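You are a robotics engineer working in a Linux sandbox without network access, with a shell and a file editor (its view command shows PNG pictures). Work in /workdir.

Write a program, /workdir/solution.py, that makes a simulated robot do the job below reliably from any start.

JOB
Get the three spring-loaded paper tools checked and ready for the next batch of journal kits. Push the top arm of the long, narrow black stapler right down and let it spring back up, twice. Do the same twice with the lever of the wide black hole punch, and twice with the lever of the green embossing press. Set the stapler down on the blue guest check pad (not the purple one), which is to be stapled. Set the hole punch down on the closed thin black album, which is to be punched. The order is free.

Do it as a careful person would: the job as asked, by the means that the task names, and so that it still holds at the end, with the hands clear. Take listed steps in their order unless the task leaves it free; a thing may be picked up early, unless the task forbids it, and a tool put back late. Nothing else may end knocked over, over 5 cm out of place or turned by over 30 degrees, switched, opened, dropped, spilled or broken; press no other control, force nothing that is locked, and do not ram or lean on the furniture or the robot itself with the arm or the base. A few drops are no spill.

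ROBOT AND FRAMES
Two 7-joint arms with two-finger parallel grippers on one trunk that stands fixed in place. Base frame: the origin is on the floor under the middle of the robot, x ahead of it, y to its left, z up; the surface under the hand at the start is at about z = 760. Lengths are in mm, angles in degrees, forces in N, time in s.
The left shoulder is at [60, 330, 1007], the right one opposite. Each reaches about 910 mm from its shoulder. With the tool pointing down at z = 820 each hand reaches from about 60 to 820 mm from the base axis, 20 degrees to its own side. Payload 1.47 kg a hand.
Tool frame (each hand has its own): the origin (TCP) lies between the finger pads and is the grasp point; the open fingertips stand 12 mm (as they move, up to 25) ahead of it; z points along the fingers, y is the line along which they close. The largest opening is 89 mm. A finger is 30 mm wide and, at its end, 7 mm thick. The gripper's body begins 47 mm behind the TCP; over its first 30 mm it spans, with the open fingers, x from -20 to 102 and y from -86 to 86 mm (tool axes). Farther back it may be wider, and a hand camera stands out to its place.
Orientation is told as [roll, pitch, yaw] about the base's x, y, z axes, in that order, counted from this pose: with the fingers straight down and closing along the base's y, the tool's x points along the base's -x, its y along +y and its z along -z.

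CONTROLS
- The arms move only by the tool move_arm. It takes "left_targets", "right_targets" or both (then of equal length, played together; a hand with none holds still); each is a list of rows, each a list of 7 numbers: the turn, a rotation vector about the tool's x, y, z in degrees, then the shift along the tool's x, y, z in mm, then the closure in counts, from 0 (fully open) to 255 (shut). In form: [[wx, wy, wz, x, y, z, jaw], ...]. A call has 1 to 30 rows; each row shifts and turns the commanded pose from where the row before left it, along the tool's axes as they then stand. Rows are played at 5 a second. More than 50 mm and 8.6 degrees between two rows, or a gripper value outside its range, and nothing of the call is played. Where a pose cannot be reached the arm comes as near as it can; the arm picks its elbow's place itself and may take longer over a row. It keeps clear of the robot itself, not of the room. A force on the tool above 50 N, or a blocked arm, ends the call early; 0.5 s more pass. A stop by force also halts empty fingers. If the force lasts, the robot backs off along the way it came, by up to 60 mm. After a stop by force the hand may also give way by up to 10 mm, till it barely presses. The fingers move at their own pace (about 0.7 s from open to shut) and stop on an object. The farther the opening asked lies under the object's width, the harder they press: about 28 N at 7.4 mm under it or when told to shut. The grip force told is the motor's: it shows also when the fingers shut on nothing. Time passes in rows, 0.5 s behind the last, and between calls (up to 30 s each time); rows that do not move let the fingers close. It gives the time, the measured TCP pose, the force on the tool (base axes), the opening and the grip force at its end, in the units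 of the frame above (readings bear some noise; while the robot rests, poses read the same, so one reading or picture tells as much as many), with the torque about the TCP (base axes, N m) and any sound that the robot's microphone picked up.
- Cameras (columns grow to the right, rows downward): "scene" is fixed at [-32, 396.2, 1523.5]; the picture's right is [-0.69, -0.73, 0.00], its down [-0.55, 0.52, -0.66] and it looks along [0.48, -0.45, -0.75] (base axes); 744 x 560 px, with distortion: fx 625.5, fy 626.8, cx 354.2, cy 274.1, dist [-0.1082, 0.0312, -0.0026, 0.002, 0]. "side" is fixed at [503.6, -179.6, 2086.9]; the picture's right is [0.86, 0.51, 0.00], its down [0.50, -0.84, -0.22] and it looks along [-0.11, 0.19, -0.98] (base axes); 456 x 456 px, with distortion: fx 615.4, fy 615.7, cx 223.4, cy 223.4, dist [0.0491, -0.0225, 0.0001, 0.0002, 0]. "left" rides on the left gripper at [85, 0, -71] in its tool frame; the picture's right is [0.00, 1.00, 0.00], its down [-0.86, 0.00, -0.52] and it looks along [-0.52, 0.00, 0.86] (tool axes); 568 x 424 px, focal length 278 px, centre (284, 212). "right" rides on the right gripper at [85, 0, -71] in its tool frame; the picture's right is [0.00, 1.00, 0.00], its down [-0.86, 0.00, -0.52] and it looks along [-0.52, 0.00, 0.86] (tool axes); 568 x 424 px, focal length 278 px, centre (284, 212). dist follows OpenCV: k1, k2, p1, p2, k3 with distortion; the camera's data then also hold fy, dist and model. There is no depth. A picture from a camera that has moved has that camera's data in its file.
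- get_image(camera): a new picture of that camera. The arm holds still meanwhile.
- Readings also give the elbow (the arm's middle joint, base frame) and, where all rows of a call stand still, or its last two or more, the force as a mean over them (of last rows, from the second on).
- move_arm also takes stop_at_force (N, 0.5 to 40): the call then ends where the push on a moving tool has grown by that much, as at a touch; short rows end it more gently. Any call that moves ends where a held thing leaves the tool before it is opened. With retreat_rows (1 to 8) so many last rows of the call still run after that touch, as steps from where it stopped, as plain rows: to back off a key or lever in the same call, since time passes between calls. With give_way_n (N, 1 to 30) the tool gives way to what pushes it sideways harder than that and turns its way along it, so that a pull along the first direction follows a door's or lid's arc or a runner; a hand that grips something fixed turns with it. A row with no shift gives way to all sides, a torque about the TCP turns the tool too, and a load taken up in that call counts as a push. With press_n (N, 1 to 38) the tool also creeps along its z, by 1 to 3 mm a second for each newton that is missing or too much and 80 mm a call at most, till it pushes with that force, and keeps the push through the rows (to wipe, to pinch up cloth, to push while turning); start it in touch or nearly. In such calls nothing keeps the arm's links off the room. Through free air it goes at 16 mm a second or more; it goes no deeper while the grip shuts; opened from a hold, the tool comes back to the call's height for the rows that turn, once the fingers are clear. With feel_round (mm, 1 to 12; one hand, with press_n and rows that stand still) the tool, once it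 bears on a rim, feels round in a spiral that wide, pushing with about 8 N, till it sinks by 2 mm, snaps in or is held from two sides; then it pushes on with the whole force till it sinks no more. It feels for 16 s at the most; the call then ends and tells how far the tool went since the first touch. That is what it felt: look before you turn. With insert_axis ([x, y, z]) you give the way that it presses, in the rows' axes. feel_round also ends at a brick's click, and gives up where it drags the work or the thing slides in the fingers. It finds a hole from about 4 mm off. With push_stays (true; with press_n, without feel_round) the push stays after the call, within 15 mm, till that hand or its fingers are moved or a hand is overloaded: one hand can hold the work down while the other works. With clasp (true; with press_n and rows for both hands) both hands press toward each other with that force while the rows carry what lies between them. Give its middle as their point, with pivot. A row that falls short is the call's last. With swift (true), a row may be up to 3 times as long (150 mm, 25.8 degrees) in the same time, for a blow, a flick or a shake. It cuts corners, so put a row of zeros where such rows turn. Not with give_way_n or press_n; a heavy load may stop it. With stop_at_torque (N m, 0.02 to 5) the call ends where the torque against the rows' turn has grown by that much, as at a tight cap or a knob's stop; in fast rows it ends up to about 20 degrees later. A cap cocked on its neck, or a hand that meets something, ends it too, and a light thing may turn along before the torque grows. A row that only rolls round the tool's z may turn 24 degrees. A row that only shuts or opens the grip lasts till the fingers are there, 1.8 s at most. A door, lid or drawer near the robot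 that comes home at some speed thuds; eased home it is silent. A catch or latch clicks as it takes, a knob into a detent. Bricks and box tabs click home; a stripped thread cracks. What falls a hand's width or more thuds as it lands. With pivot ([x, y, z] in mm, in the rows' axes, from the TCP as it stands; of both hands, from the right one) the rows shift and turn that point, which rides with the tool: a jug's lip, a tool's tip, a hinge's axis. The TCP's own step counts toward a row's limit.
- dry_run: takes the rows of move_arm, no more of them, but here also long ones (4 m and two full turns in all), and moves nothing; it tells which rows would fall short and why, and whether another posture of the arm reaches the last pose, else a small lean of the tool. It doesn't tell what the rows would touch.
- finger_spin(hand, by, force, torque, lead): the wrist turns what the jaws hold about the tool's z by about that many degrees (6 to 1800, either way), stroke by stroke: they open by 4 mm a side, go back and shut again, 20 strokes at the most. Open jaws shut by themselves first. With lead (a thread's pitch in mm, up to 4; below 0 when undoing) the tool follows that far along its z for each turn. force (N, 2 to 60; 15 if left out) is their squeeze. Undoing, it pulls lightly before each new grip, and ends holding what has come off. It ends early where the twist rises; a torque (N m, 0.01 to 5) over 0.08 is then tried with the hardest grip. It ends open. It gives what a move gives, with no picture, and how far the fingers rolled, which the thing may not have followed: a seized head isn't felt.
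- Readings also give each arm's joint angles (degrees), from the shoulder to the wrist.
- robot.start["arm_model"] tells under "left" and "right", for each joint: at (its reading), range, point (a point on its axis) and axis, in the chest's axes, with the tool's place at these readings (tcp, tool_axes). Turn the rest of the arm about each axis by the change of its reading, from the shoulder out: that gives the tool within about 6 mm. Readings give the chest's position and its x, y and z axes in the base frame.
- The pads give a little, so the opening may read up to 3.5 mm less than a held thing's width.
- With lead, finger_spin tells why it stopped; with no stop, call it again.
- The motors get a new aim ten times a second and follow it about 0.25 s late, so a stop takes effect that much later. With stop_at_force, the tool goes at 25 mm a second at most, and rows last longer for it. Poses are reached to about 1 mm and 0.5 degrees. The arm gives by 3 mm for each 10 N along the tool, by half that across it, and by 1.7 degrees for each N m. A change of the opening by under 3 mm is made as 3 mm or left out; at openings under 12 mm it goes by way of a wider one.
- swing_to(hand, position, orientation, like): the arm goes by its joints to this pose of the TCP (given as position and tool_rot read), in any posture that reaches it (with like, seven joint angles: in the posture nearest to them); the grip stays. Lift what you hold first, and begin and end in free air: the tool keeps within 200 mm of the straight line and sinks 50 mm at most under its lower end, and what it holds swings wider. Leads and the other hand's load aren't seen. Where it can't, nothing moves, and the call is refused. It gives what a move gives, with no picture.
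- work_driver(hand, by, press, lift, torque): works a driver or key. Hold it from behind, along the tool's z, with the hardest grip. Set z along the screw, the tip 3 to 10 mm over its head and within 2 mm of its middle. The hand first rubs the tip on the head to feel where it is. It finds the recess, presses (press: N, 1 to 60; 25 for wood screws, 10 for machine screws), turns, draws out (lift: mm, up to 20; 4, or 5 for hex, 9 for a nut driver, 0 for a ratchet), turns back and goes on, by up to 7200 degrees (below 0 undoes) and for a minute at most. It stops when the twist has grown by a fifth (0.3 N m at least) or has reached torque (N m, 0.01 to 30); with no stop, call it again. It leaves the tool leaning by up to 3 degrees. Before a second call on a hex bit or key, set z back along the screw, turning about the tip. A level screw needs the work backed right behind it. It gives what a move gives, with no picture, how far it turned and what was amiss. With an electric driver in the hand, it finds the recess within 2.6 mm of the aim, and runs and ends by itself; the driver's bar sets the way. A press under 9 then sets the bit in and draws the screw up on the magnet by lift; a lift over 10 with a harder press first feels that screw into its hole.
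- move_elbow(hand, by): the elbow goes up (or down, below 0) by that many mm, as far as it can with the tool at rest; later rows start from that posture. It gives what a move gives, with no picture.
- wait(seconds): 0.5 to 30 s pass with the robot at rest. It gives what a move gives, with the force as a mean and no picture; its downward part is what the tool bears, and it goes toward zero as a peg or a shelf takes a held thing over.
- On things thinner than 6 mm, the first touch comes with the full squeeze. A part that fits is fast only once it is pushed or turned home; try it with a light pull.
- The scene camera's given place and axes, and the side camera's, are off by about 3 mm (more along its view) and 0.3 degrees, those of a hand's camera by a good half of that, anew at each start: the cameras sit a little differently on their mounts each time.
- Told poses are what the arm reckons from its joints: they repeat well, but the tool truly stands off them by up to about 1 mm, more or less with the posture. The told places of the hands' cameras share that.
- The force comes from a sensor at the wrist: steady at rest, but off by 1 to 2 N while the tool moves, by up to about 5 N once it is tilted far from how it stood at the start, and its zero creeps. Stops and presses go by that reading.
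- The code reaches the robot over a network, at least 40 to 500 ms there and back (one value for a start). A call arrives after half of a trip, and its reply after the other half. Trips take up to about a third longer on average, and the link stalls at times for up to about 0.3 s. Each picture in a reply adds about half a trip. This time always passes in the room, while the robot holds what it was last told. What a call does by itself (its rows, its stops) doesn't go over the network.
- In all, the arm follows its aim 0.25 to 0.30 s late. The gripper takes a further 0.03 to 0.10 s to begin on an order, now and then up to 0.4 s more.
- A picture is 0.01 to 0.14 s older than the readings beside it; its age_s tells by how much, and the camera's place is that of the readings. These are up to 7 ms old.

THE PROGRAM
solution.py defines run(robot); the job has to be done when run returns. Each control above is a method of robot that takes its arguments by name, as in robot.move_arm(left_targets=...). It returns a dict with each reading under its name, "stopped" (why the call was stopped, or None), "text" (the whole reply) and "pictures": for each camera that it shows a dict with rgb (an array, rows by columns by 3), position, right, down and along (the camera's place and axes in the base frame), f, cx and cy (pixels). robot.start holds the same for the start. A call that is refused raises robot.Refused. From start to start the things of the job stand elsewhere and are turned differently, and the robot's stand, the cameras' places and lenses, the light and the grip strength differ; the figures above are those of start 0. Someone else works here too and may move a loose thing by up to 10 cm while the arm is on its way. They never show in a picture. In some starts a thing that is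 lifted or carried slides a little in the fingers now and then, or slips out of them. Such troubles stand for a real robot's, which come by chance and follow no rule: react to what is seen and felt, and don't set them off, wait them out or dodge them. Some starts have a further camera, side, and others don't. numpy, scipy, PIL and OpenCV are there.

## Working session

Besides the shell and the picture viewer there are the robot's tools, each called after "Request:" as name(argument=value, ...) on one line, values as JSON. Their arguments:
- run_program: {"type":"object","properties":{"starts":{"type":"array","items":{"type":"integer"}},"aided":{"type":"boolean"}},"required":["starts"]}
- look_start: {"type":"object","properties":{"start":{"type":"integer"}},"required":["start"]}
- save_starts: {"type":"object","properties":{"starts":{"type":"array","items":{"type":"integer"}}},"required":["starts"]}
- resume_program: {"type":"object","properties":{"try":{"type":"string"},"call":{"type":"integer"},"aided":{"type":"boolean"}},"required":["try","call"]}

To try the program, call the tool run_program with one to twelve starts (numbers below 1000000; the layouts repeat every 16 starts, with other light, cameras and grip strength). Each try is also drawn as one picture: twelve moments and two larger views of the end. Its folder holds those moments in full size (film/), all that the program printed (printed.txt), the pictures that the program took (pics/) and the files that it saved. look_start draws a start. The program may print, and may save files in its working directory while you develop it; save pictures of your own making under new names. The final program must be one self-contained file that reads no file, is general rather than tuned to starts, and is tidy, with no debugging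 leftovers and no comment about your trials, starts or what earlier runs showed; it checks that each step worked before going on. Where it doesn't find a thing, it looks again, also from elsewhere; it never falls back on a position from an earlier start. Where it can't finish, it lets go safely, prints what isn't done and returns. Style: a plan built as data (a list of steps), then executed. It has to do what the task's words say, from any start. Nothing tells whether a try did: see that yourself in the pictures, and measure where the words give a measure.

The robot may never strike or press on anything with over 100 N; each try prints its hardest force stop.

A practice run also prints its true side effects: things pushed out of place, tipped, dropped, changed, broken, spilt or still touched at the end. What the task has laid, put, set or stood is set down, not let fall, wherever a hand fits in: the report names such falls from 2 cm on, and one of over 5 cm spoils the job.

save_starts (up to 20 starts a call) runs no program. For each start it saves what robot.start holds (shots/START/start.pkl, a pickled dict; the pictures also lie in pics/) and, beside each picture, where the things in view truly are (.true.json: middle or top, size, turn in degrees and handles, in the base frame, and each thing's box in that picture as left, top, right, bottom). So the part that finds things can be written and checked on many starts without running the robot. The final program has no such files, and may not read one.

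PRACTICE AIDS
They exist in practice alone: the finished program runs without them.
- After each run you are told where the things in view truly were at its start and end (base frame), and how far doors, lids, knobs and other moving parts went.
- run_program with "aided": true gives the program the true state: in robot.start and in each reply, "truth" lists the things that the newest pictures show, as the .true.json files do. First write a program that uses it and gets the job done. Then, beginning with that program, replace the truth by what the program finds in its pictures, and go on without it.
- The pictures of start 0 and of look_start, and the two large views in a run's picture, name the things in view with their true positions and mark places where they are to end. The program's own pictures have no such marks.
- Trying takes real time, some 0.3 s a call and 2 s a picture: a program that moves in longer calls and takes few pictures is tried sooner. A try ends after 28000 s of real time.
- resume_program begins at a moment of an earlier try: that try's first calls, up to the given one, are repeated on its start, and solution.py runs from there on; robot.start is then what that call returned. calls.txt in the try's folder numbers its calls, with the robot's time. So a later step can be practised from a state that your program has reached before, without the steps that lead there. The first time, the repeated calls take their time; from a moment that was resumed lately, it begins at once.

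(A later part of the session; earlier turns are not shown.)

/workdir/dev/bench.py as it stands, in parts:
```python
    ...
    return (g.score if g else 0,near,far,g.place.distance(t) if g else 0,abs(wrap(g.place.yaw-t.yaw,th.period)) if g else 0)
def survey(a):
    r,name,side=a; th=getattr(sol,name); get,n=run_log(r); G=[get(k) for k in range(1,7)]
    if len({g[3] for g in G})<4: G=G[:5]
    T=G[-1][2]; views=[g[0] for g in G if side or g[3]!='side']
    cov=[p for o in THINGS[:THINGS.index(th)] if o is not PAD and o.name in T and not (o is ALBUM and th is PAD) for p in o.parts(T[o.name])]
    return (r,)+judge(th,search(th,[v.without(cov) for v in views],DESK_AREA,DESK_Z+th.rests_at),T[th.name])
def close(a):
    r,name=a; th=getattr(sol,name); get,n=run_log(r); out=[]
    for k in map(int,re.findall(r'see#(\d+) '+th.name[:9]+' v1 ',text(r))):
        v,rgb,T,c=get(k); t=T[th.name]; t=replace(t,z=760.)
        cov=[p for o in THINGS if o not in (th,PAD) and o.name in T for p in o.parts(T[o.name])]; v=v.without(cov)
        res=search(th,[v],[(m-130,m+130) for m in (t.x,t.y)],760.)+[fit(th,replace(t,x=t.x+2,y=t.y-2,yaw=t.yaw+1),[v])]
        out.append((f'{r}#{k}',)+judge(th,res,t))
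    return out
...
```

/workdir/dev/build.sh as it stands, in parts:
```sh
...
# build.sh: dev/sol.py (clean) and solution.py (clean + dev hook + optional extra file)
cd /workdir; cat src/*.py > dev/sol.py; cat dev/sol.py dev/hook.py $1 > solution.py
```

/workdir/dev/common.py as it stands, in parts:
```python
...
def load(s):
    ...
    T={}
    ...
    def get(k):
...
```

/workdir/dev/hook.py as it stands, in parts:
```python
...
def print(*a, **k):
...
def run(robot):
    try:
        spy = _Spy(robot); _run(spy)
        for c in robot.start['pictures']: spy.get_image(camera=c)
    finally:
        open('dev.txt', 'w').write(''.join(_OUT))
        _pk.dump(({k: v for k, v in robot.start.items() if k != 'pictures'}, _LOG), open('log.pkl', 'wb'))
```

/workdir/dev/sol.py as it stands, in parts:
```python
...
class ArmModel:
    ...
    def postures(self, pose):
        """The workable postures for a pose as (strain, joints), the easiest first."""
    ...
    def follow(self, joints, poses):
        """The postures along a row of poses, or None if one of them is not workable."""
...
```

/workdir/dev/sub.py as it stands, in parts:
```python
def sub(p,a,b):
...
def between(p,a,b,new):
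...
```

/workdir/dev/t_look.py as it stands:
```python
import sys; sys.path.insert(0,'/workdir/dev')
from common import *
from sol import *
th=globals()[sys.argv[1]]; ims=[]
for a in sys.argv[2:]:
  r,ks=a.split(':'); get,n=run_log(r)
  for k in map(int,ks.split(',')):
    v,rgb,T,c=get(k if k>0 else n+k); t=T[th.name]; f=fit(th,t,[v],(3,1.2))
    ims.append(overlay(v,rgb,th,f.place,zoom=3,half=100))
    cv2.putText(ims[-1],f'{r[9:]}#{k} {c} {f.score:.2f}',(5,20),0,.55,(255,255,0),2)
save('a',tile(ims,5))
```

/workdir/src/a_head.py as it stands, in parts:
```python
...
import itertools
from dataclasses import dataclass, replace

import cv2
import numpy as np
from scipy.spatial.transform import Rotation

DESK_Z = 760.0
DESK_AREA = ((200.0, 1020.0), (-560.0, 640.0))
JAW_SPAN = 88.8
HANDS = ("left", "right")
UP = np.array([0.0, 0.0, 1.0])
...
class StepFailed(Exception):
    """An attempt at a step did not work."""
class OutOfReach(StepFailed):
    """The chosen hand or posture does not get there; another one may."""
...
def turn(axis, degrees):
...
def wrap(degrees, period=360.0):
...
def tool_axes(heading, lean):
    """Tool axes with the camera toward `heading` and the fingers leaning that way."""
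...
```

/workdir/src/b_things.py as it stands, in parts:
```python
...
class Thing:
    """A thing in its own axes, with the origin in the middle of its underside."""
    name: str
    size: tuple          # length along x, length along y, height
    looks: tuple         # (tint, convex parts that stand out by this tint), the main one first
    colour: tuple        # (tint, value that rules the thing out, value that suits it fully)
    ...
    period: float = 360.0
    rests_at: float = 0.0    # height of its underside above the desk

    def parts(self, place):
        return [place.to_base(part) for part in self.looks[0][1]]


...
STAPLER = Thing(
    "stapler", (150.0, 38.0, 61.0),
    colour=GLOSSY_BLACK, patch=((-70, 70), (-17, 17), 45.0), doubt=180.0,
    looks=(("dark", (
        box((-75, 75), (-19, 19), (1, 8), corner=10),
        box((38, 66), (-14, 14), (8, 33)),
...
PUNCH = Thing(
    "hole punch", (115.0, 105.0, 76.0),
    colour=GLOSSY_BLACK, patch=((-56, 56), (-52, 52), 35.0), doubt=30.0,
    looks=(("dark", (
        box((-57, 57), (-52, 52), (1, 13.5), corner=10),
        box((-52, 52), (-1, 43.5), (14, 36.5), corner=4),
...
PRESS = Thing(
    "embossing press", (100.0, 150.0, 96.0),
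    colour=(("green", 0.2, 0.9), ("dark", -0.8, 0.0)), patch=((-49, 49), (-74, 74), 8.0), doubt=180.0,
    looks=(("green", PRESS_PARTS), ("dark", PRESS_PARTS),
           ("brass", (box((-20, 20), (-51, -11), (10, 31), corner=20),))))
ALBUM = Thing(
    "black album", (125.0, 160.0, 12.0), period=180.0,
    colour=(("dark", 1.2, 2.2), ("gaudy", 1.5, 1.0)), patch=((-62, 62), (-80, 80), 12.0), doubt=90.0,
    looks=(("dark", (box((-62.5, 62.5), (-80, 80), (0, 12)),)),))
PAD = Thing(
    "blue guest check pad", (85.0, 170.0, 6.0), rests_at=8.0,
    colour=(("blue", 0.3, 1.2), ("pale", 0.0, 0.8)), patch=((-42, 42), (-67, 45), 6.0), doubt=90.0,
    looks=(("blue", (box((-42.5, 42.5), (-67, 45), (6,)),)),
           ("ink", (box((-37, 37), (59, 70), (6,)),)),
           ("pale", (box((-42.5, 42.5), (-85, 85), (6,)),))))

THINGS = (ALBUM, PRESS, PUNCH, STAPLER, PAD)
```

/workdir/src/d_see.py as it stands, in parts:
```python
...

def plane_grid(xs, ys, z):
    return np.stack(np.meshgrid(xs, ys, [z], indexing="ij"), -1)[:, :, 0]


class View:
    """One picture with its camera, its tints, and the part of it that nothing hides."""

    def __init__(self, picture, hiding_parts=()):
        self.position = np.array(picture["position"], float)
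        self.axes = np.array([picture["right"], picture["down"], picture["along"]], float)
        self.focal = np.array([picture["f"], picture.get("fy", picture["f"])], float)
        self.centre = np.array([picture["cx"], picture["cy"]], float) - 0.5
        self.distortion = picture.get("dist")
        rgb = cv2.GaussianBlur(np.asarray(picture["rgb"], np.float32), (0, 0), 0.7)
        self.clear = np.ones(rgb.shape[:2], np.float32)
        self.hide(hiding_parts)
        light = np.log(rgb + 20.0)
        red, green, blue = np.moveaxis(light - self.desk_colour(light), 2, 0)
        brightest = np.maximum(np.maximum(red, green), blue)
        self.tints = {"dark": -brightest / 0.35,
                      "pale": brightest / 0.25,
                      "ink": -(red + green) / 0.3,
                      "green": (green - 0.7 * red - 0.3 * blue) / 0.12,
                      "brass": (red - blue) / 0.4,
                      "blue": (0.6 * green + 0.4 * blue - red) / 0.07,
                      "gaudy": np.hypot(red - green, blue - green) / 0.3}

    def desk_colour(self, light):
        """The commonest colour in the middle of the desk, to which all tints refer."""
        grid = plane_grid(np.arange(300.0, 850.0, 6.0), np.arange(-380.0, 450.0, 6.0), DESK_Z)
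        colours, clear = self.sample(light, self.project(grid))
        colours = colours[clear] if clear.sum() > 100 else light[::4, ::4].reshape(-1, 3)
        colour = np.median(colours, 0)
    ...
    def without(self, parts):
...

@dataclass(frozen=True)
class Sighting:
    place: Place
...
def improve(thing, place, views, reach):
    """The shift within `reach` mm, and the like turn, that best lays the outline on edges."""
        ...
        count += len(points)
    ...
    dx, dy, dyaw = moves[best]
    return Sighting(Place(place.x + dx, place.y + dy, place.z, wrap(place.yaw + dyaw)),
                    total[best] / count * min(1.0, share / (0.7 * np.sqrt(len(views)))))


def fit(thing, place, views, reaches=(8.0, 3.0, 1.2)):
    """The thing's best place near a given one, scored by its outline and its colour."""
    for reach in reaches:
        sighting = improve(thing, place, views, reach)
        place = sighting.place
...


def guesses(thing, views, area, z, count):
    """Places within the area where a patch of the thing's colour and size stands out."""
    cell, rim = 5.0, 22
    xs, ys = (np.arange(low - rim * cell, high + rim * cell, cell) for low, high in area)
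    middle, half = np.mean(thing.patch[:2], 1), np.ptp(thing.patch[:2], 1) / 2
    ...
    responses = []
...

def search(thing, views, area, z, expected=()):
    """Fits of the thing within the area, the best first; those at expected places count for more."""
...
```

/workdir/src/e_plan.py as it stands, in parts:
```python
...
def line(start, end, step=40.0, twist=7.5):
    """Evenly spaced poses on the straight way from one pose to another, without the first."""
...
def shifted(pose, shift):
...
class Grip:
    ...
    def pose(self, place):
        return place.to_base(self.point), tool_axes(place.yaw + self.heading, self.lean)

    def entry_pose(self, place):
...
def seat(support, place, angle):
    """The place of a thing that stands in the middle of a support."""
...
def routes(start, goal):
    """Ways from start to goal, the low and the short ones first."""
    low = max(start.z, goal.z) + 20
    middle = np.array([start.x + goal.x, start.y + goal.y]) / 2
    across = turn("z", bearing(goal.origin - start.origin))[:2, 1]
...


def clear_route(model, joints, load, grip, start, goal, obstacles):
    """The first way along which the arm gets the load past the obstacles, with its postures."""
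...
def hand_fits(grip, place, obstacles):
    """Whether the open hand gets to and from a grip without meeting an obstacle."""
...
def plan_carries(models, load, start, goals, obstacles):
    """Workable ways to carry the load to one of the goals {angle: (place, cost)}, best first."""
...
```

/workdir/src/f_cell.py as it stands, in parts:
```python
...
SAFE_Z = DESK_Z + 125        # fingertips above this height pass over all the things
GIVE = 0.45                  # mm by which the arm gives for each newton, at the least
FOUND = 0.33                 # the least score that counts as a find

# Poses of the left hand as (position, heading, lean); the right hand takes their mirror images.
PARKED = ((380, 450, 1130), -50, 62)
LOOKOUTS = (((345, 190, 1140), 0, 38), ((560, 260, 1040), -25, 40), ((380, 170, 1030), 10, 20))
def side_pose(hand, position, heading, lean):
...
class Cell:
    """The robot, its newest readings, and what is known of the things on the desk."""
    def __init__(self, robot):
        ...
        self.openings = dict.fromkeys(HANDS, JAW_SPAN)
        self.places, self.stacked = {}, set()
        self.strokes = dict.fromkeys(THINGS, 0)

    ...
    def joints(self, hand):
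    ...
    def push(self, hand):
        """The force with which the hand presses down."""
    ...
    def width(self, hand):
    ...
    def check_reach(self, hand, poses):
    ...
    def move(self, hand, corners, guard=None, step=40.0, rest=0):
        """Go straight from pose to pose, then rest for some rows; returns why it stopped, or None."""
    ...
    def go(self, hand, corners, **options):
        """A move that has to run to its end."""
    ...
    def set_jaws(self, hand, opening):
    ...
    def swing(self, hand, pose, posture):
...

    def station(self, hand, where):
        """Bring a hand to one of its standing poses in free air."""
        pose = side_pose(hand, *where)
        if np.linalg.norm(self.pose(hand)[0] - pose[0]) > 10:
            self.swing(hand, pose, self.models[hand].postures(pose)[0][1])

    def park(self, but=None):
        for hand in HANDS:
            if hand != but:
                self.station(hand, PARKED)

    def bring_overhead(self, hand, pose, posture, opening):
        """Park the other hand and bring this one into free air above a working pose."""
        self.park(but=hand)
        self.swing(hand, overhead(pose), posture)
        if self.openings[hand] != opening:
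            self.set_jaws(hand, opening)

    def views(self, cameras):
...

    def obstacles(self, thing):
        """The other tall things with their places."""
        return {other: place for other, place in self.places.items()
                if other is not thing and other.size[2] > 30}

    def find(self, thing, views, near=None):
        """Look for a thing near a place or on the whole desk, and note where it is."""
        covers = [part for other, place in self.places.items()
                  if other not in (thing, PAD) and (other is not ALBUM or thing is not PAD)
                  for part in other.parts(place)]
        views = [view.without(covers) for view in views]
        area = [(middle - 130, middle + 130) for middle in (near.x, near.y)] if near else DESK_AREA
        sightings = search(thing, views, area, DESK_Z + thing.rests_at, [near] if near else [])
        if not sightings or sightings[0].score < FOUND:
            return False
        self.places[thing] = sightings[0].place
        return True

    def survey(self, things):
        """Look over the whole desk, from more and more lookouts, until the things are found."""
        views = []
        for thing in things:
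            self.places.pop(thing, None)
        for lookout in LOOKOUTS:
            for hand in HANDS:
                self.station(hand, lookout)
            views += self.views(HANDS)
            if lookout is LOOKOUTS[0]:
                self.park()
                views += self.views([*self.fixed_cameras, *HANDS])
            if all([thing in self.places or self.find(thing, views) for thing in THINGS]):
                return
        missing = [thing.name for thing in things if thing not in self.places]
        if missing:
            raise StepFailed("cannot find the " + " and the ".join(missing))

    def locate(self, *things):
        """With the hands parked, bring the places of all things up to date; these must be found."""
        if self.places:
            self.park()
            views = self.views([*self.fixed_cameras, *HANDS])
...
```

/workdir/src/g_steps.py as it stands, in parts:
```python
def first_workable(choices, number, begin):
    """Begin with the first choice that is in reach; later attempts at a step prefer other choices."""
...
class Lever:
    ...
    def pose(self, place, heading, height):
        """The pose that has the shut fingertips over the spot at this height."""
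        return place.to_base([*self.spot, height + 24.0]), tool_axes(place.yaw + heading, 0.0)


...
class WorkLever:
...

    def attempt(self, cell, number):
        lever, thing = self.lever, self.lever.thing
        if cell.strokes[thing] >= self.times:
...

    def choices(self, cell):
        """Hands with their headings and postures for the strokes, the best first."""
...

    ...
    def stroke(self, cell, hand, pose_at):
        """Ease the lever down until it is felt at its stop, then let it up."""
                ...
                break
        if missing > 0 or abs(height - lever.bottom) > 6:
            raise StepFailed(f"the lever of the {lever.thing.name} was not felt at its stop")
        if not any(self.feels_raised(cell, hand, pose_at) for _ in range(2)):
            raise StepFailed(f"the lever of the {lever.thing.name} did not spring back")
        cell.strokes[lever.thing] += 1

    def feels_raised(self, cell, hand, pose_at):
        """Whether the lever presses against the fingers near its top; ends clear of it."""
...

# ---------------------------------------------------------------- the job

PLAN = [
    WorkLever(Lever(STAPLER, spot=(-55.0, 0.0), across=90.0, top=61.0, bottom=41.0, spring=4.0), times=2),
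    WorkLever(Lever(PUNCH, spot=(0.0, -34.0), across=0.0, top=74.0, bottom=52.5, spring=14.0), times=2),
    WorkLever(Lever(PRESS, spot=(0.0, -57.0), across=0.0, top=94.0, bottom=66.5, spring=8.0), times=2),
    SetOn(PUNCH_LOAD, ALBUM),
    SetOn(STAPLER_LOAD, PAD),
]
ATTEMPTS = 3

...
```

View /workdir/view/a.png

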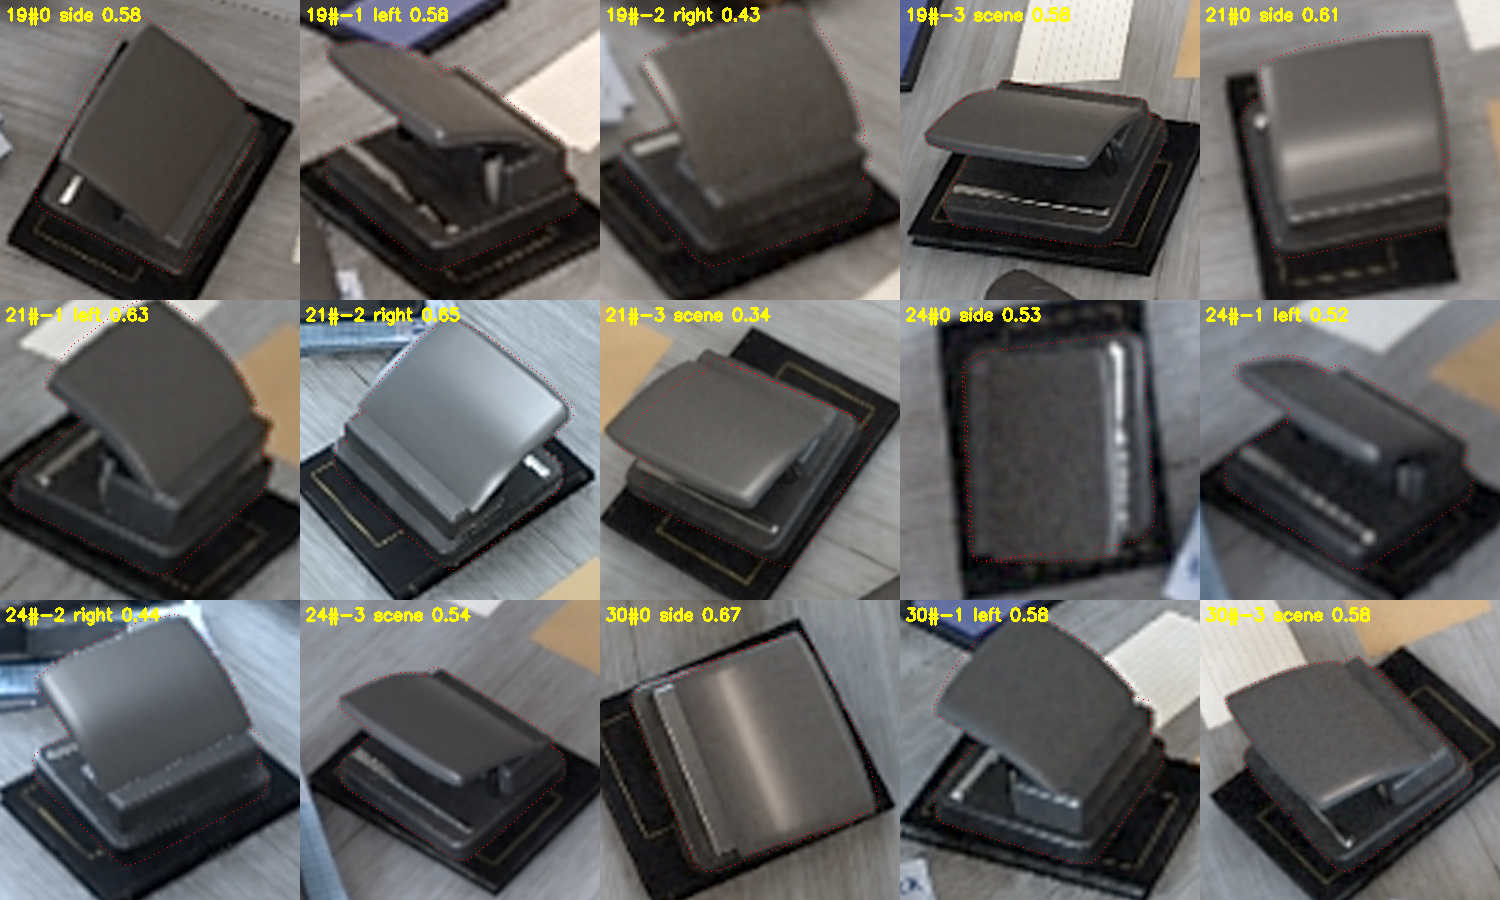

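```bash
cd /workdir/dev; python3 - <<'E'
from sub import *
a='src/a_head.py'; b='src/b_things.py'; d='src/d_see.py'; e='src/e_plan.py'; f='src/f_cell.py'; g='src/g_steps.py'
sub(a,"from dataclasses import dataclass, replace\n","from dataclasses import dataclass, replace\nfrom functools import cached_property\n")
sub(a,"from scipy.spatial","from scipy.optimize import linprog\nfrom scipy.spatial")
sub(a,"DESK_AREA = ((200.0, 1020.0), (-560.0, 640.0))\n","DESK_AREA = ((200.0, 1020.0), (-560.0, 640.0))\nWORK_AREA = ((200.0, 740.0), (-480.0, 620.0))      # where a hand can press straight down\n")
between(a,'@dataclass(frozen=True)\nclass Place',None,'''def plane_grid(xs, ys, z):
    return np.stack(np.meshgrid(xs, ys, [z], indexing="ij"), -1)[:, :, 0]


@dataclass(frozen=True)
class Place:
    """Where a thing stands: the middle of its underside and its turn about the vertical."""
    x: float
    y: float
    z: float
    yaw: float
    slope: tuple = (0.0, 0.0)        # rise of the underside along the thing's x and y

    @cached_property
    def origin(self):
        return np.array([self.x, self.y, self.z])

    @cached_property
    def axes(self):
        return turn("z", self.yaw) @ Rotation.from_rotvec([self.slope[1], -self.slope[0], 0]).as_matrix()

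    def to_base(self, points):
        return np.asarray(points, float) @ self.axes.T + self.origin

    def to_local(self, points):
        return (np.asarray(points, float) - self.origin) @ self.axes

    def distance(self, other):
        return float(np.hypot(self.x - other.x, self.y - other.y))


''')
between(d,"def plane_grid","class View","")
sub(b,"    rests_at: float = 0.0    # height of its underside above the desk\n","    rests_at: float = 0.0    # height of its underside above the desk\n    area: tuple = WORK_AREA  # where it is sought first\n")
sub(b,'(125.0, 160.0, 12.0), period=180.0,','(125.0, 160.0, 12.0), period=180.0, area=DESK_AREA,')
sub(b,'(85.0, 170.0, 6.0), rests_at=8.0,','(85.0, 170.0, 6.0), rests_at=8.0, area=DESK_AREA,')
sub(b,"THINGS = (ALBUM, PRESS, PUNCH, STAPLER, PAD)\n",'''SUPPORTS = (ALBUM, PAD)
THINGS = (*SUPPORTS, PRESS, PUNCH, STAPLER)


def settled(thing, place, supports):
    """The place with the height and slope that the thing takes on the desk and these supports."""
    level = Place(place.x, place.y, DESK_Z + thing.rests_at, place.yaw)
    sole = plane_grid(*(np.linspace(3 - size / 2, size / 2 - 3, 13) for size in thing.size[:2]), 0.0)
    sole = sole.reshape(-1, 3)
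    ground = np.full(len(sole), level.z)
    for support, spot in supports.items():
        inside = np.abs(spot.to_local(level.to_base(sole))) < np.array(support.size) / 2 - 2
        ground[inside[:, 0] & inside[:, 1]] = spot.z + support.size[2]
    if np.ptp(ground) == 0:
        return replace(level, z=ground[0])
    z, *slope = linprog([1.0, 0.1, 0.1], A_ub=-np.c_[np.ones(len(sole)), sole[:, :2]], b_ub=-ground,
                        bounds=(None, None)).x
    return replace(level, z=z, slope=tuple(slope))

''')
sub(d,"Sighting(Place(place.x + dx, place.y + dy, place.z, wrap(place.yaw + dyaw)),","Sighting(replace(place, x=place.x + dx, y=place.y + dy, yaw=wrap(place.yaw + dyaw)),")
sub(d,"def fit(thing, place, views, reaches=(8.0, 3.0, 1.2)):","def fit(thing, place, views, supports, reaches):")
sub(d,"sighting = improve(thing, place, views, reach)","sighting = improve(thing, settled(thing, place, supports), views, reach)")
sub(d,"def guesses(thing, views, area, z, count):","def guesses(thing, views, area, count=6):")
sub(d,"    cell, rim = 5.0, 22\n","    cell, rim, z = 5.0, 22, DESK_Z + thing.rests_at\n")
between(d,"def search(",None,'''def search(thing, views, area, supports, expected=None):
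    """Fits of the thing within the area, the best first; the one at the expected place counts for more."""
    rough = sorted((fit(thing, place, views, supports, (20.0, 10.0)) for place in guesses(thing, views, area)),
                   key=lambda sighting: -sighting.score)
    sightings = [fit(thing, sighting.place, views, supports, (10.0, 5.0, 2.5, 1.2)) for sighting in rough[:8]]
    if expected:
        sighting = fit(thing, expected, views, supports, (8.0, 3.0, 1.2))
        sightings.append(replace(sighting, score=1.15 * sighting.score))
    return sorted(sightings, key=lambda sighting: -sighting.score)


''')
sub(e,"return place.to_base(self.point), tool_axes(place.yaw + self.heading, self.lean)","return place.to_base(self.point), place.axes @ tool_axes(self.heading, self.lean)")
sub(e,"    low = max(start.z, goal.z) + 20\n","    low = max(start.z + 75 * np.hypot(*start.slope), goal.z) + 20\n")

sub(f,"FOUND = 0.33                 # the least score that counts as a find","FOUND = 0.42                 # the least score that counts as a find")
sub(f,"        self.places, self.stacked = {}, set()\n","        self.places = {}\n        self.located_at = None       # the readings at the last look over all things\n")
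between(f,"    def station(self","    def bring_overhead",'''    def station(self, hand, where):
        """Bring a hand to one of its standing poses in free air, if it can get there."""
        pose = side_pose(hand, *where)
        if np.linalg.norm(self.pose(hand)[0] - pose[0]) < 10:
            return
        for _, posture in self.models[hand].postures(pose):
            try:
                return self.swing(hand, pose, posture)
            except StepFailed:
                continue

    def park(self, but=None):
        """Bring the hands out of the way, the one that is nearer to its place first."""
        for hand in sorted(HANDS, key=lambda h: np.linalg.norm(self.pose(h)[0] - side_pose(h, *PARKED)[0])):
            if hand != but:
                self.station(hand, PARKED)

''')
between(f,"    def obstacles(self",None,'''    def obstacles(self, thing):
        """The other tall things with their places."""
        return {other: place for other, place in self.places.items()
                if other is not thing and other not in SUPPORTS}

    def supports(self, thing):
        """The flat things that this one could stand on, with their places."""
        return {other: place for other, place in self.places.items()
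                if other in SUPPORTS and thing not in SUPPORTS}

    def find(self, thing, views, area=None, least=FOUND):
        """Look for a thing in an area, or else round its known place, and note where it is."""
        known = None if area else self.places[thing]
        covers = [part for other, place in self.obstacles(thing).items() for part in other.parts(place)]
        area = area or [(middle - 130, middle + 130) for middle in (known.x, known.y)]
        sightings = search(thing, [view.without(covers) for view in views], area, self.supports(thing), known)
        if not sightings or sightings[0].score < least:
            return False
        self.places[thing] = sightings[0].place
        return True

    def survey(self, wanted):
        """Seek the things whose places are unknown, from more and more lookouts."""
        views = []
        for lookout in LOOKOUTS:
            for hand in HANDS:
                self.station(hand, lookout)
            views += self.views(HANDS)
            if lookout is LOOKOUTS[0]:
                self.park()
                views += self.views([*self.fixed_cameras, *HANDS])
            for thing in THINGS:
                if thing not in self.places:
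                    self.find(thing, views, DESK_AREA if lookout is LOOKOUTS[-1] else thing.area)
            if all(thing in self.places for thing in wanted):
                return
        missing = [thing.name for thing in wanted if thing not in self.places]
        raise StepFailed("cannot find the " + " and the ".join(missing))

    def locate(self, *wanted):
        """With the hands parked, bring the places of all things up to date; the wanted ones must be found."""
        if self.places and self.located_at is not self.reading:
            self.park()
            views = self.views([*self.fixed_cameras, *HANDS])
            for thing in THINGS:
                if thing in self.places and not self.find(thing, views) and thing in wanted:
                    del self.places[thing]
        if not all(thing in self.places for thing in wanted):
            self.survey(wanted)
        self.located_at = self.reading

    def look_closely(self, hand, thing):
        """The thing's exact place from the hand's camera; fails if it is no longer there."""
        before = self.places[thing]
        if not self.find(thing, self.views([hand])):
            del self.places[thing]
            raise StepFailed(f"the {thing.name} is not to be seen from above")
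        place = self.places[thing]
        if place.distance(before) > 20 or abs(wrap(place.yaw - before.yaw)) > 12:
            raise StepFailed(f"the {thing.name} is not where it was seen")
        return place


''')
sub(g,"        return place.to_base([*self.spot, height + 24.0]), tool_axes(place.yaw + heading, 0.0)","        return place.to_base([*self.spot, height + 24.0]), place.axes @ tool_axes(heading, 0.0)")
between(g,"    def attempt(self, cell, number):\n        lever","    def choices",'''    def holds(self, cell):
        return cell.strokes[self.lever.thing] >= self.times

    def attempt(self, cell, number):
        lever, thing = self.lever, self.lever.thing
        if number or thing not in cell.places:
            cell.locate(thing)
        hand, heading = first_workable(self.choices(cell), number, lambda choice: self.approach(cell, *choice))
        place = cell.look_closely(hand, thing)
        cell.openings[hand] = 0.0
        cell.go(hand, [lever.pose(place, heading, max(SAFE_Z - place.z, lever.top + 30))], step=25.0)
        cell.go(hand, [lever.pose(place, heading, lever.top + 20)], guard=6.0, rest=3)
        while not self.holds(cell):
            place = cell.look_closely(hand, thing)
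            self.stroke(cell, hand, lambda height: lever.pose(place, heading, height))

''')
sub(g,'''        if missing > 0 or abs(height - lever.bottom) > 6:
            raise StepFailed(f"the lever of the {lever.thing.name} was not felt at its stop")
        if not any(self.feels_raised(cell, hand, pose_at) for _ in range(2)):
            raise StepFailed(f"the lever of the {lever.thing.name} did not spring back")
''','''        if missing > 0 or abs(height - lever.bottom) > 6:
            raise StepFailed(f"the lever of the {lever.thing.name} was not felt at its stop")
        if not any(self.feels_raised(cell, hand, pose_at) for _ in range(2)):
            del cell.places[lever.thing]
            raise StepFailed(f"the lever of the {lever.thing.name} was not felt to spring back")
''')
between(g,"    def attempt(self, cell, number):\n        thing = self.load","# ---------------------------------------------------------------- the job",'''    def holds(self, cell):
        """Whether the load was last seen standing flat near the middle of the support."""
        if self.load.thing not in cell.places or self.support not in cell.places:
            return False
        offset = cell.places[self.support].to_local(cell.places[self.load.thing].origin)
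        return bool((np.abs(offset) < 0.22 * np.array(self.support.size))[:2].all())

    def attempt(self, cell, number):
        thing = self.load.thing
        cell.locate(thing, self.support)
        if self.holds(cell):
            return
        carries = plan_carries(cell.models, self.load, cell.places[thing], self.goals(cell), cell.obstacles(thing))
        carry, places = first_workable(carries, number, lambda carry: self.approach(cell, carry))
        try:
            self.take(cell, carry)
            self.bring(cell, carry, places)
        finally:
            self.let_go(cell, carry)
        cell.locate(thing, self.support)
        if not self.holds(cell):
            raise StepFailed(f"the {thing.name} is not seen on the {self.support.name}")

    def goals(self, cell):
        return {angle: (seat(self.support, cell.places[self.support], angle), cost)
                for angle, cost in self.load.turns}

    def approach(self, cell, carry):
        """Bring the open hand to where it enters the grip; returns the carry and the load's route."""
        thing, hand, grip = self.load.thing, carry.hand, carry.grip
        cell.bring_overhead(hand, grip.entry_pose(cell.places[thing]), carry.posture, grip.opening)
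        place = cell.look_closely(hand, thing)
        entry = grip.entry_pose(place)
        places = self.route(cell, carry, place, [entry, grip.pose(place)])
        cell.go(hand, [shifted(entry, max(SAFE_Z + 25 - entry[0][2], 0) * UP)], step=25.0)
        cell.go(hand, [grip.entry_pose(cell.look_closely(hand, thing))], guard=6.0)
        cell.look_closely(hand, thing)
        return carry, places

    def route(self, cell, carry, start, way_in=()):
        """Places for the load on a clear way that the arm can follow, the seat on the support last."""
        hand, grip, model = carry.hand, carry.grip, cell.models[carry.hand]
        track = model.follow(cell.joints(hand), line(cell.pose(hand), grip.pose(start)))
        goals = self.goals(cell)
        for angle in sorted(goals, key=lambda angle: abs(wrap(angle - carry.angle)))[:3]:
            goal, obstacles = goals[angle][0], cell.obstacles(self.load.thing)
            if track and hand_fits(grip, goal, obstacles):
                places = clear_route(model, track[-1], self.load, grip, start, goal, obstacles)[0]
                if places:
                    marks = [*places[::4], places[-1], goal]
                    cell.check_reach(hand, [*way_in, *map(grip.pose, marks), grip.entry_pose(goal)])
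                    return [*places, goal]
        raise OutOfReach(f"there is no clear way for the {self.load.thing.name}")

    def take(self, cell, carry):
        """Close the fingers on the load and lift it, checking its width and its weight."""
        thing, hand, grip = self.load.thing, carry.hand, carry.grip
        place = cell.places[thing]
        cell.go(hand, [grip.entry_pose(place), grip.pose(place)], guard=7.0, rest=3)
        free = cell.push(hand)
        cell.set_jaws(hand, 0.0)
        if not self.is_held(cell, carry):
            raise StepFailed(f"the fingers did not close on the {thing.name}")
        self.shift_load(cell, carry, [replace(place, z=place.z + 22)])
        if free - cell.push(hand) < 0.3 * self.load.weight:
            raise StepFailed(f"the {thing.name} did not come up with the hand")

    def is_held(self, cell, carry):
        return cell.openings[carry.hand] == 0 and abs(cell.width(carry.hand) - carry.grip.width) < 7

    def shift_load(self, cell, carry, places):
        """Move the load through some places, noting how far it got."""
        poses = [carry.grip.pose(place) for place in places]
        stopped = cell.move(carry.hand, poses, guard=self.load.weight + 6, rest=3)
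        away = [np.linalg.norm(pose[0] - cell.pose(carry.hand)[0]) for pose in poses]
        cell.places[self.load.thing] = places[int(np.argmin(away))]
        if not self.is_held(cell, carry):
            raise StepFailed(f"the {self.load.thing.name} slipped out of the fingers")
        if stopped:
            raise StepFailed(f"the {self.load.thing.name} was stopped on its way: {stopped}")

    def bring(self, cell, carry, places):
        """Carry the load over the support, following the support if it has been moved meanwhile."""
        for _ in range(3):
            self.shift_load(cell, carry, places[:-1])
            before = cell.places[self.support]
            cell.find(self.support, cell.views([*cell.fixed_cameras, *HANDS]), least=SURE)
            if cell.places[self.support].distance(before) < 10:
                return
            places = self.route(cell, carry, replace(places[-2], z=places[-1].z))

    def lower(self, cell, carry, level):
        """Lower the load until its weight is borne, which should be at about this level."""
        hand, weight = carry.hand, self.load.weight
        hanging, seated = cell.push(hand), level + carry.grip.point[2]
        cell.move(hand, [shifted(cell.aims[hand], min(seated + 4 - cell.aims[hand][0][2], 0) * UP)],
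                  guard=weight + 6, rest=3)
        for _ in range(20):
            borne, height = cell.push(hand) - hanging, cell.pose(hand)[0][2] - seated
            if borne > weight + (0.7 if height < 1.5 else 4.0) or seated + height < DESK_Z + carry.grip.point[2] - 1:
                return
            cell.move(hand, [shifted(cell.aims[hand], -1.8 * UP)], rest=3)

    def let_go(self, cell, carry):
        """Set down whatever the hand holds, open it, and take it out the way it came in."""
        thing, hand, grip = self.load.thing, carry.hand, carry.grip
        cell.places[thing] = settled(thing, cell.places[thing], cell.supports(thing))
        if self.is_held(cell, carry):
            self.lower(cell, carry, cell.places[thing].z)
        cell.set_jaws(hand, grip.opening)
        tcp, tool = cell.aims[hand]
        way_out = tool @ tool_axes(grip.heading, grip.lean).T @ grip.entry
        cell.move(hand, [(tcp + 1.3 * way_out, tool)], guard=8.0)


''')
sub(f,"\n# Poses of the left","SURE = 0.55                  # and the least one where much of the thing may be hidden\n\n# Poses of the left")
between(g,"ATTEMPTS = 3",None,'''PASSES = 3       # a step that is blocked at first may work once the others are done
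ATTEMPTS = 3     # at each step in each pass


def run(robot):
    cell, troubles = Cell(robot), {}
    for passed, step, attempt in itertools.product(range(PASSES), PLAN, range(ATTEMPTS)):
        if step.holds(cell):
            continue
        try:
            step.attempt(cell, passed * ATTEMPTS + attempt)
        except (StepFailed, robot.Refused) as trouble:
            troubles[step] = trouble
            print(f"{step}: {trouble}")
    cell.park()
    for step in PLAN:
        print(f"done: {step}" if step.holds(cell) else f"NOT DONE: {step} ({troubles.get(step, 'undone since')})")
''')
sub('dev/hook.py',"""        for c in robot.start['pictures']: spy.get_image(camera=c)
""","")
E
./build.sh; cd ..; python3 -c "import solution"; cd dev; sed -i 's/search(th,\[v.without(cov) for v in views\],DESK_AREA,DESK_Z+th.rests_at)/search(th,[v.without(cov) for v in views],th.area,sup(th,T))/; s/for m in (t.x,t.y)\],760.)+\[fit(th,replace(t,x=t.x+2,y=t.y-2,yaw=t.yaw+1),\[v\])\]/for m in (t.x,t.y)],sup(th,T))+[fit(th,replace(t,x=t.x+2,y=t.y-2,yaw=t.yaw+1),[v],sup(th,T),(8,3,1.2))]/; s/if o is not PAD and o.name in T and not (o is ALBUM and th is PAD)/if o not in SUPPORTS and o.name in T/; s/o not in (th,PAD) and/o not in (th,PAD,ALBUM) and/; s/^def survey/def sup(th,T): return {} if th in SUPPORTS else {o:replace(T[o.name],z=760+o.rests_at) for o in SUPPORTS if o.name in T}\ndef survey/' bench.py; sed -i 's/f=fit(th,t,\[v\],(3,1.2))/f=improve(th,improve(th,t,[v],3).place,[v],1.2)/' t_look.py; export OMP_NUM_THREADS=1; python3 bench.py survey PUNCH STAPLER PRESS ALBUM PAD; python3 bench.py close PUNCH STAPLER
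```

```text
PUNCH 12 true min/mean 0.62 0.73 | near max 0.53 far max 0.49 | ratio min/10%/med 1.39 1.39 1.48 | err mean/max 1.4 2.7 ang 0.4 1.2 9s
   worst: 008s15 0.74/0.53/0.41 009s21 0.69/0.00/0.49 009s22 0.68/0.43/0.49 008s7 0.75/0.52/0.00
STAPLER 12 true min/mean 0.62 0.72 | near max 0.71 far max 0.50 | ratio min/10%/med 1.04 1.10 1.19 | err mean/max 1.9 3.8 ang 0.5 1.1 13s
   worst: 009s24 0.74/0.71/0.35 009s27 0.62/0.56/0.34 009s21 0.71/0.64/0.40 009s22 0.74/0.65/0.38
PRESS 12 true min/mean 0.53 0.65 | near max 0.47 far max 0.16 | ratio min/10%/med 1.40 1.42 1.54 | err mean/max 1.4 3.4 ang 0.4 1.5 21s
   worst: 009s21 0.53/0.38/0.00 009s22 0.62/0.44/0.09 008s15 0.59/0.41/0.10 009s20 0.61/0.43/0.00
ALBUM 12 true min/mean 0.84 0.90 | near max 0.57 far max 0.51 | ratio min/10%/med 1.55 1.73 1.95 | err mean/max 1.9 4.6 ang 0.4 0.6 25s
   worst: 009s24 0.88/0.57/0.46 009s19 0.90/0.52/0.32 009s25 0.91/0.42/0.51 009s21 0.84/0.42/0.46
PAD 12 true min/mean 0.62 0.74 | near max 0.61 far max 0.34 | ratio min/10%/med 1.26 1.29 1.32 | err mean/max 2.2 4.7 ang 0.4 1.0 32s
   worst: 008s1 0.67/0.53/0.22 009s20 0.68/0.53/0.00 009s24 0.75/0.58/0.22 009s25 0.77/0.59/0.26
PUNCH 65 true min/mean 0.52 0.80 | near max 0.63 far max 0.58 | ratio min/10%/med 1.25 1.44 1.81 | err mean/max 2.3 5.6 ang 0.5 1.8 13s
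   worst: 009s27#10 0.73/0.52/0.58 009s27#12 0.67/0.49/0.50 009s27#11 0.70/0.52/0.51 009s20#20 0.74/0.53/0.00
STAPLER 75 true min/mean 0.60 0.81 | near max 0.88 far max 0.59 | ratio min/10%/med 1.00 1.04 1.44 | err mean/max 2.0 5.4 ang 0.4 1.3 19s
   worst: 008s15#20 0.79/0.79/0.40 008s1#20 0.76/0.75/0.34 008s15#22 0.78/0.78/0.31 009s22#37 0.89/0.87/0.14
```

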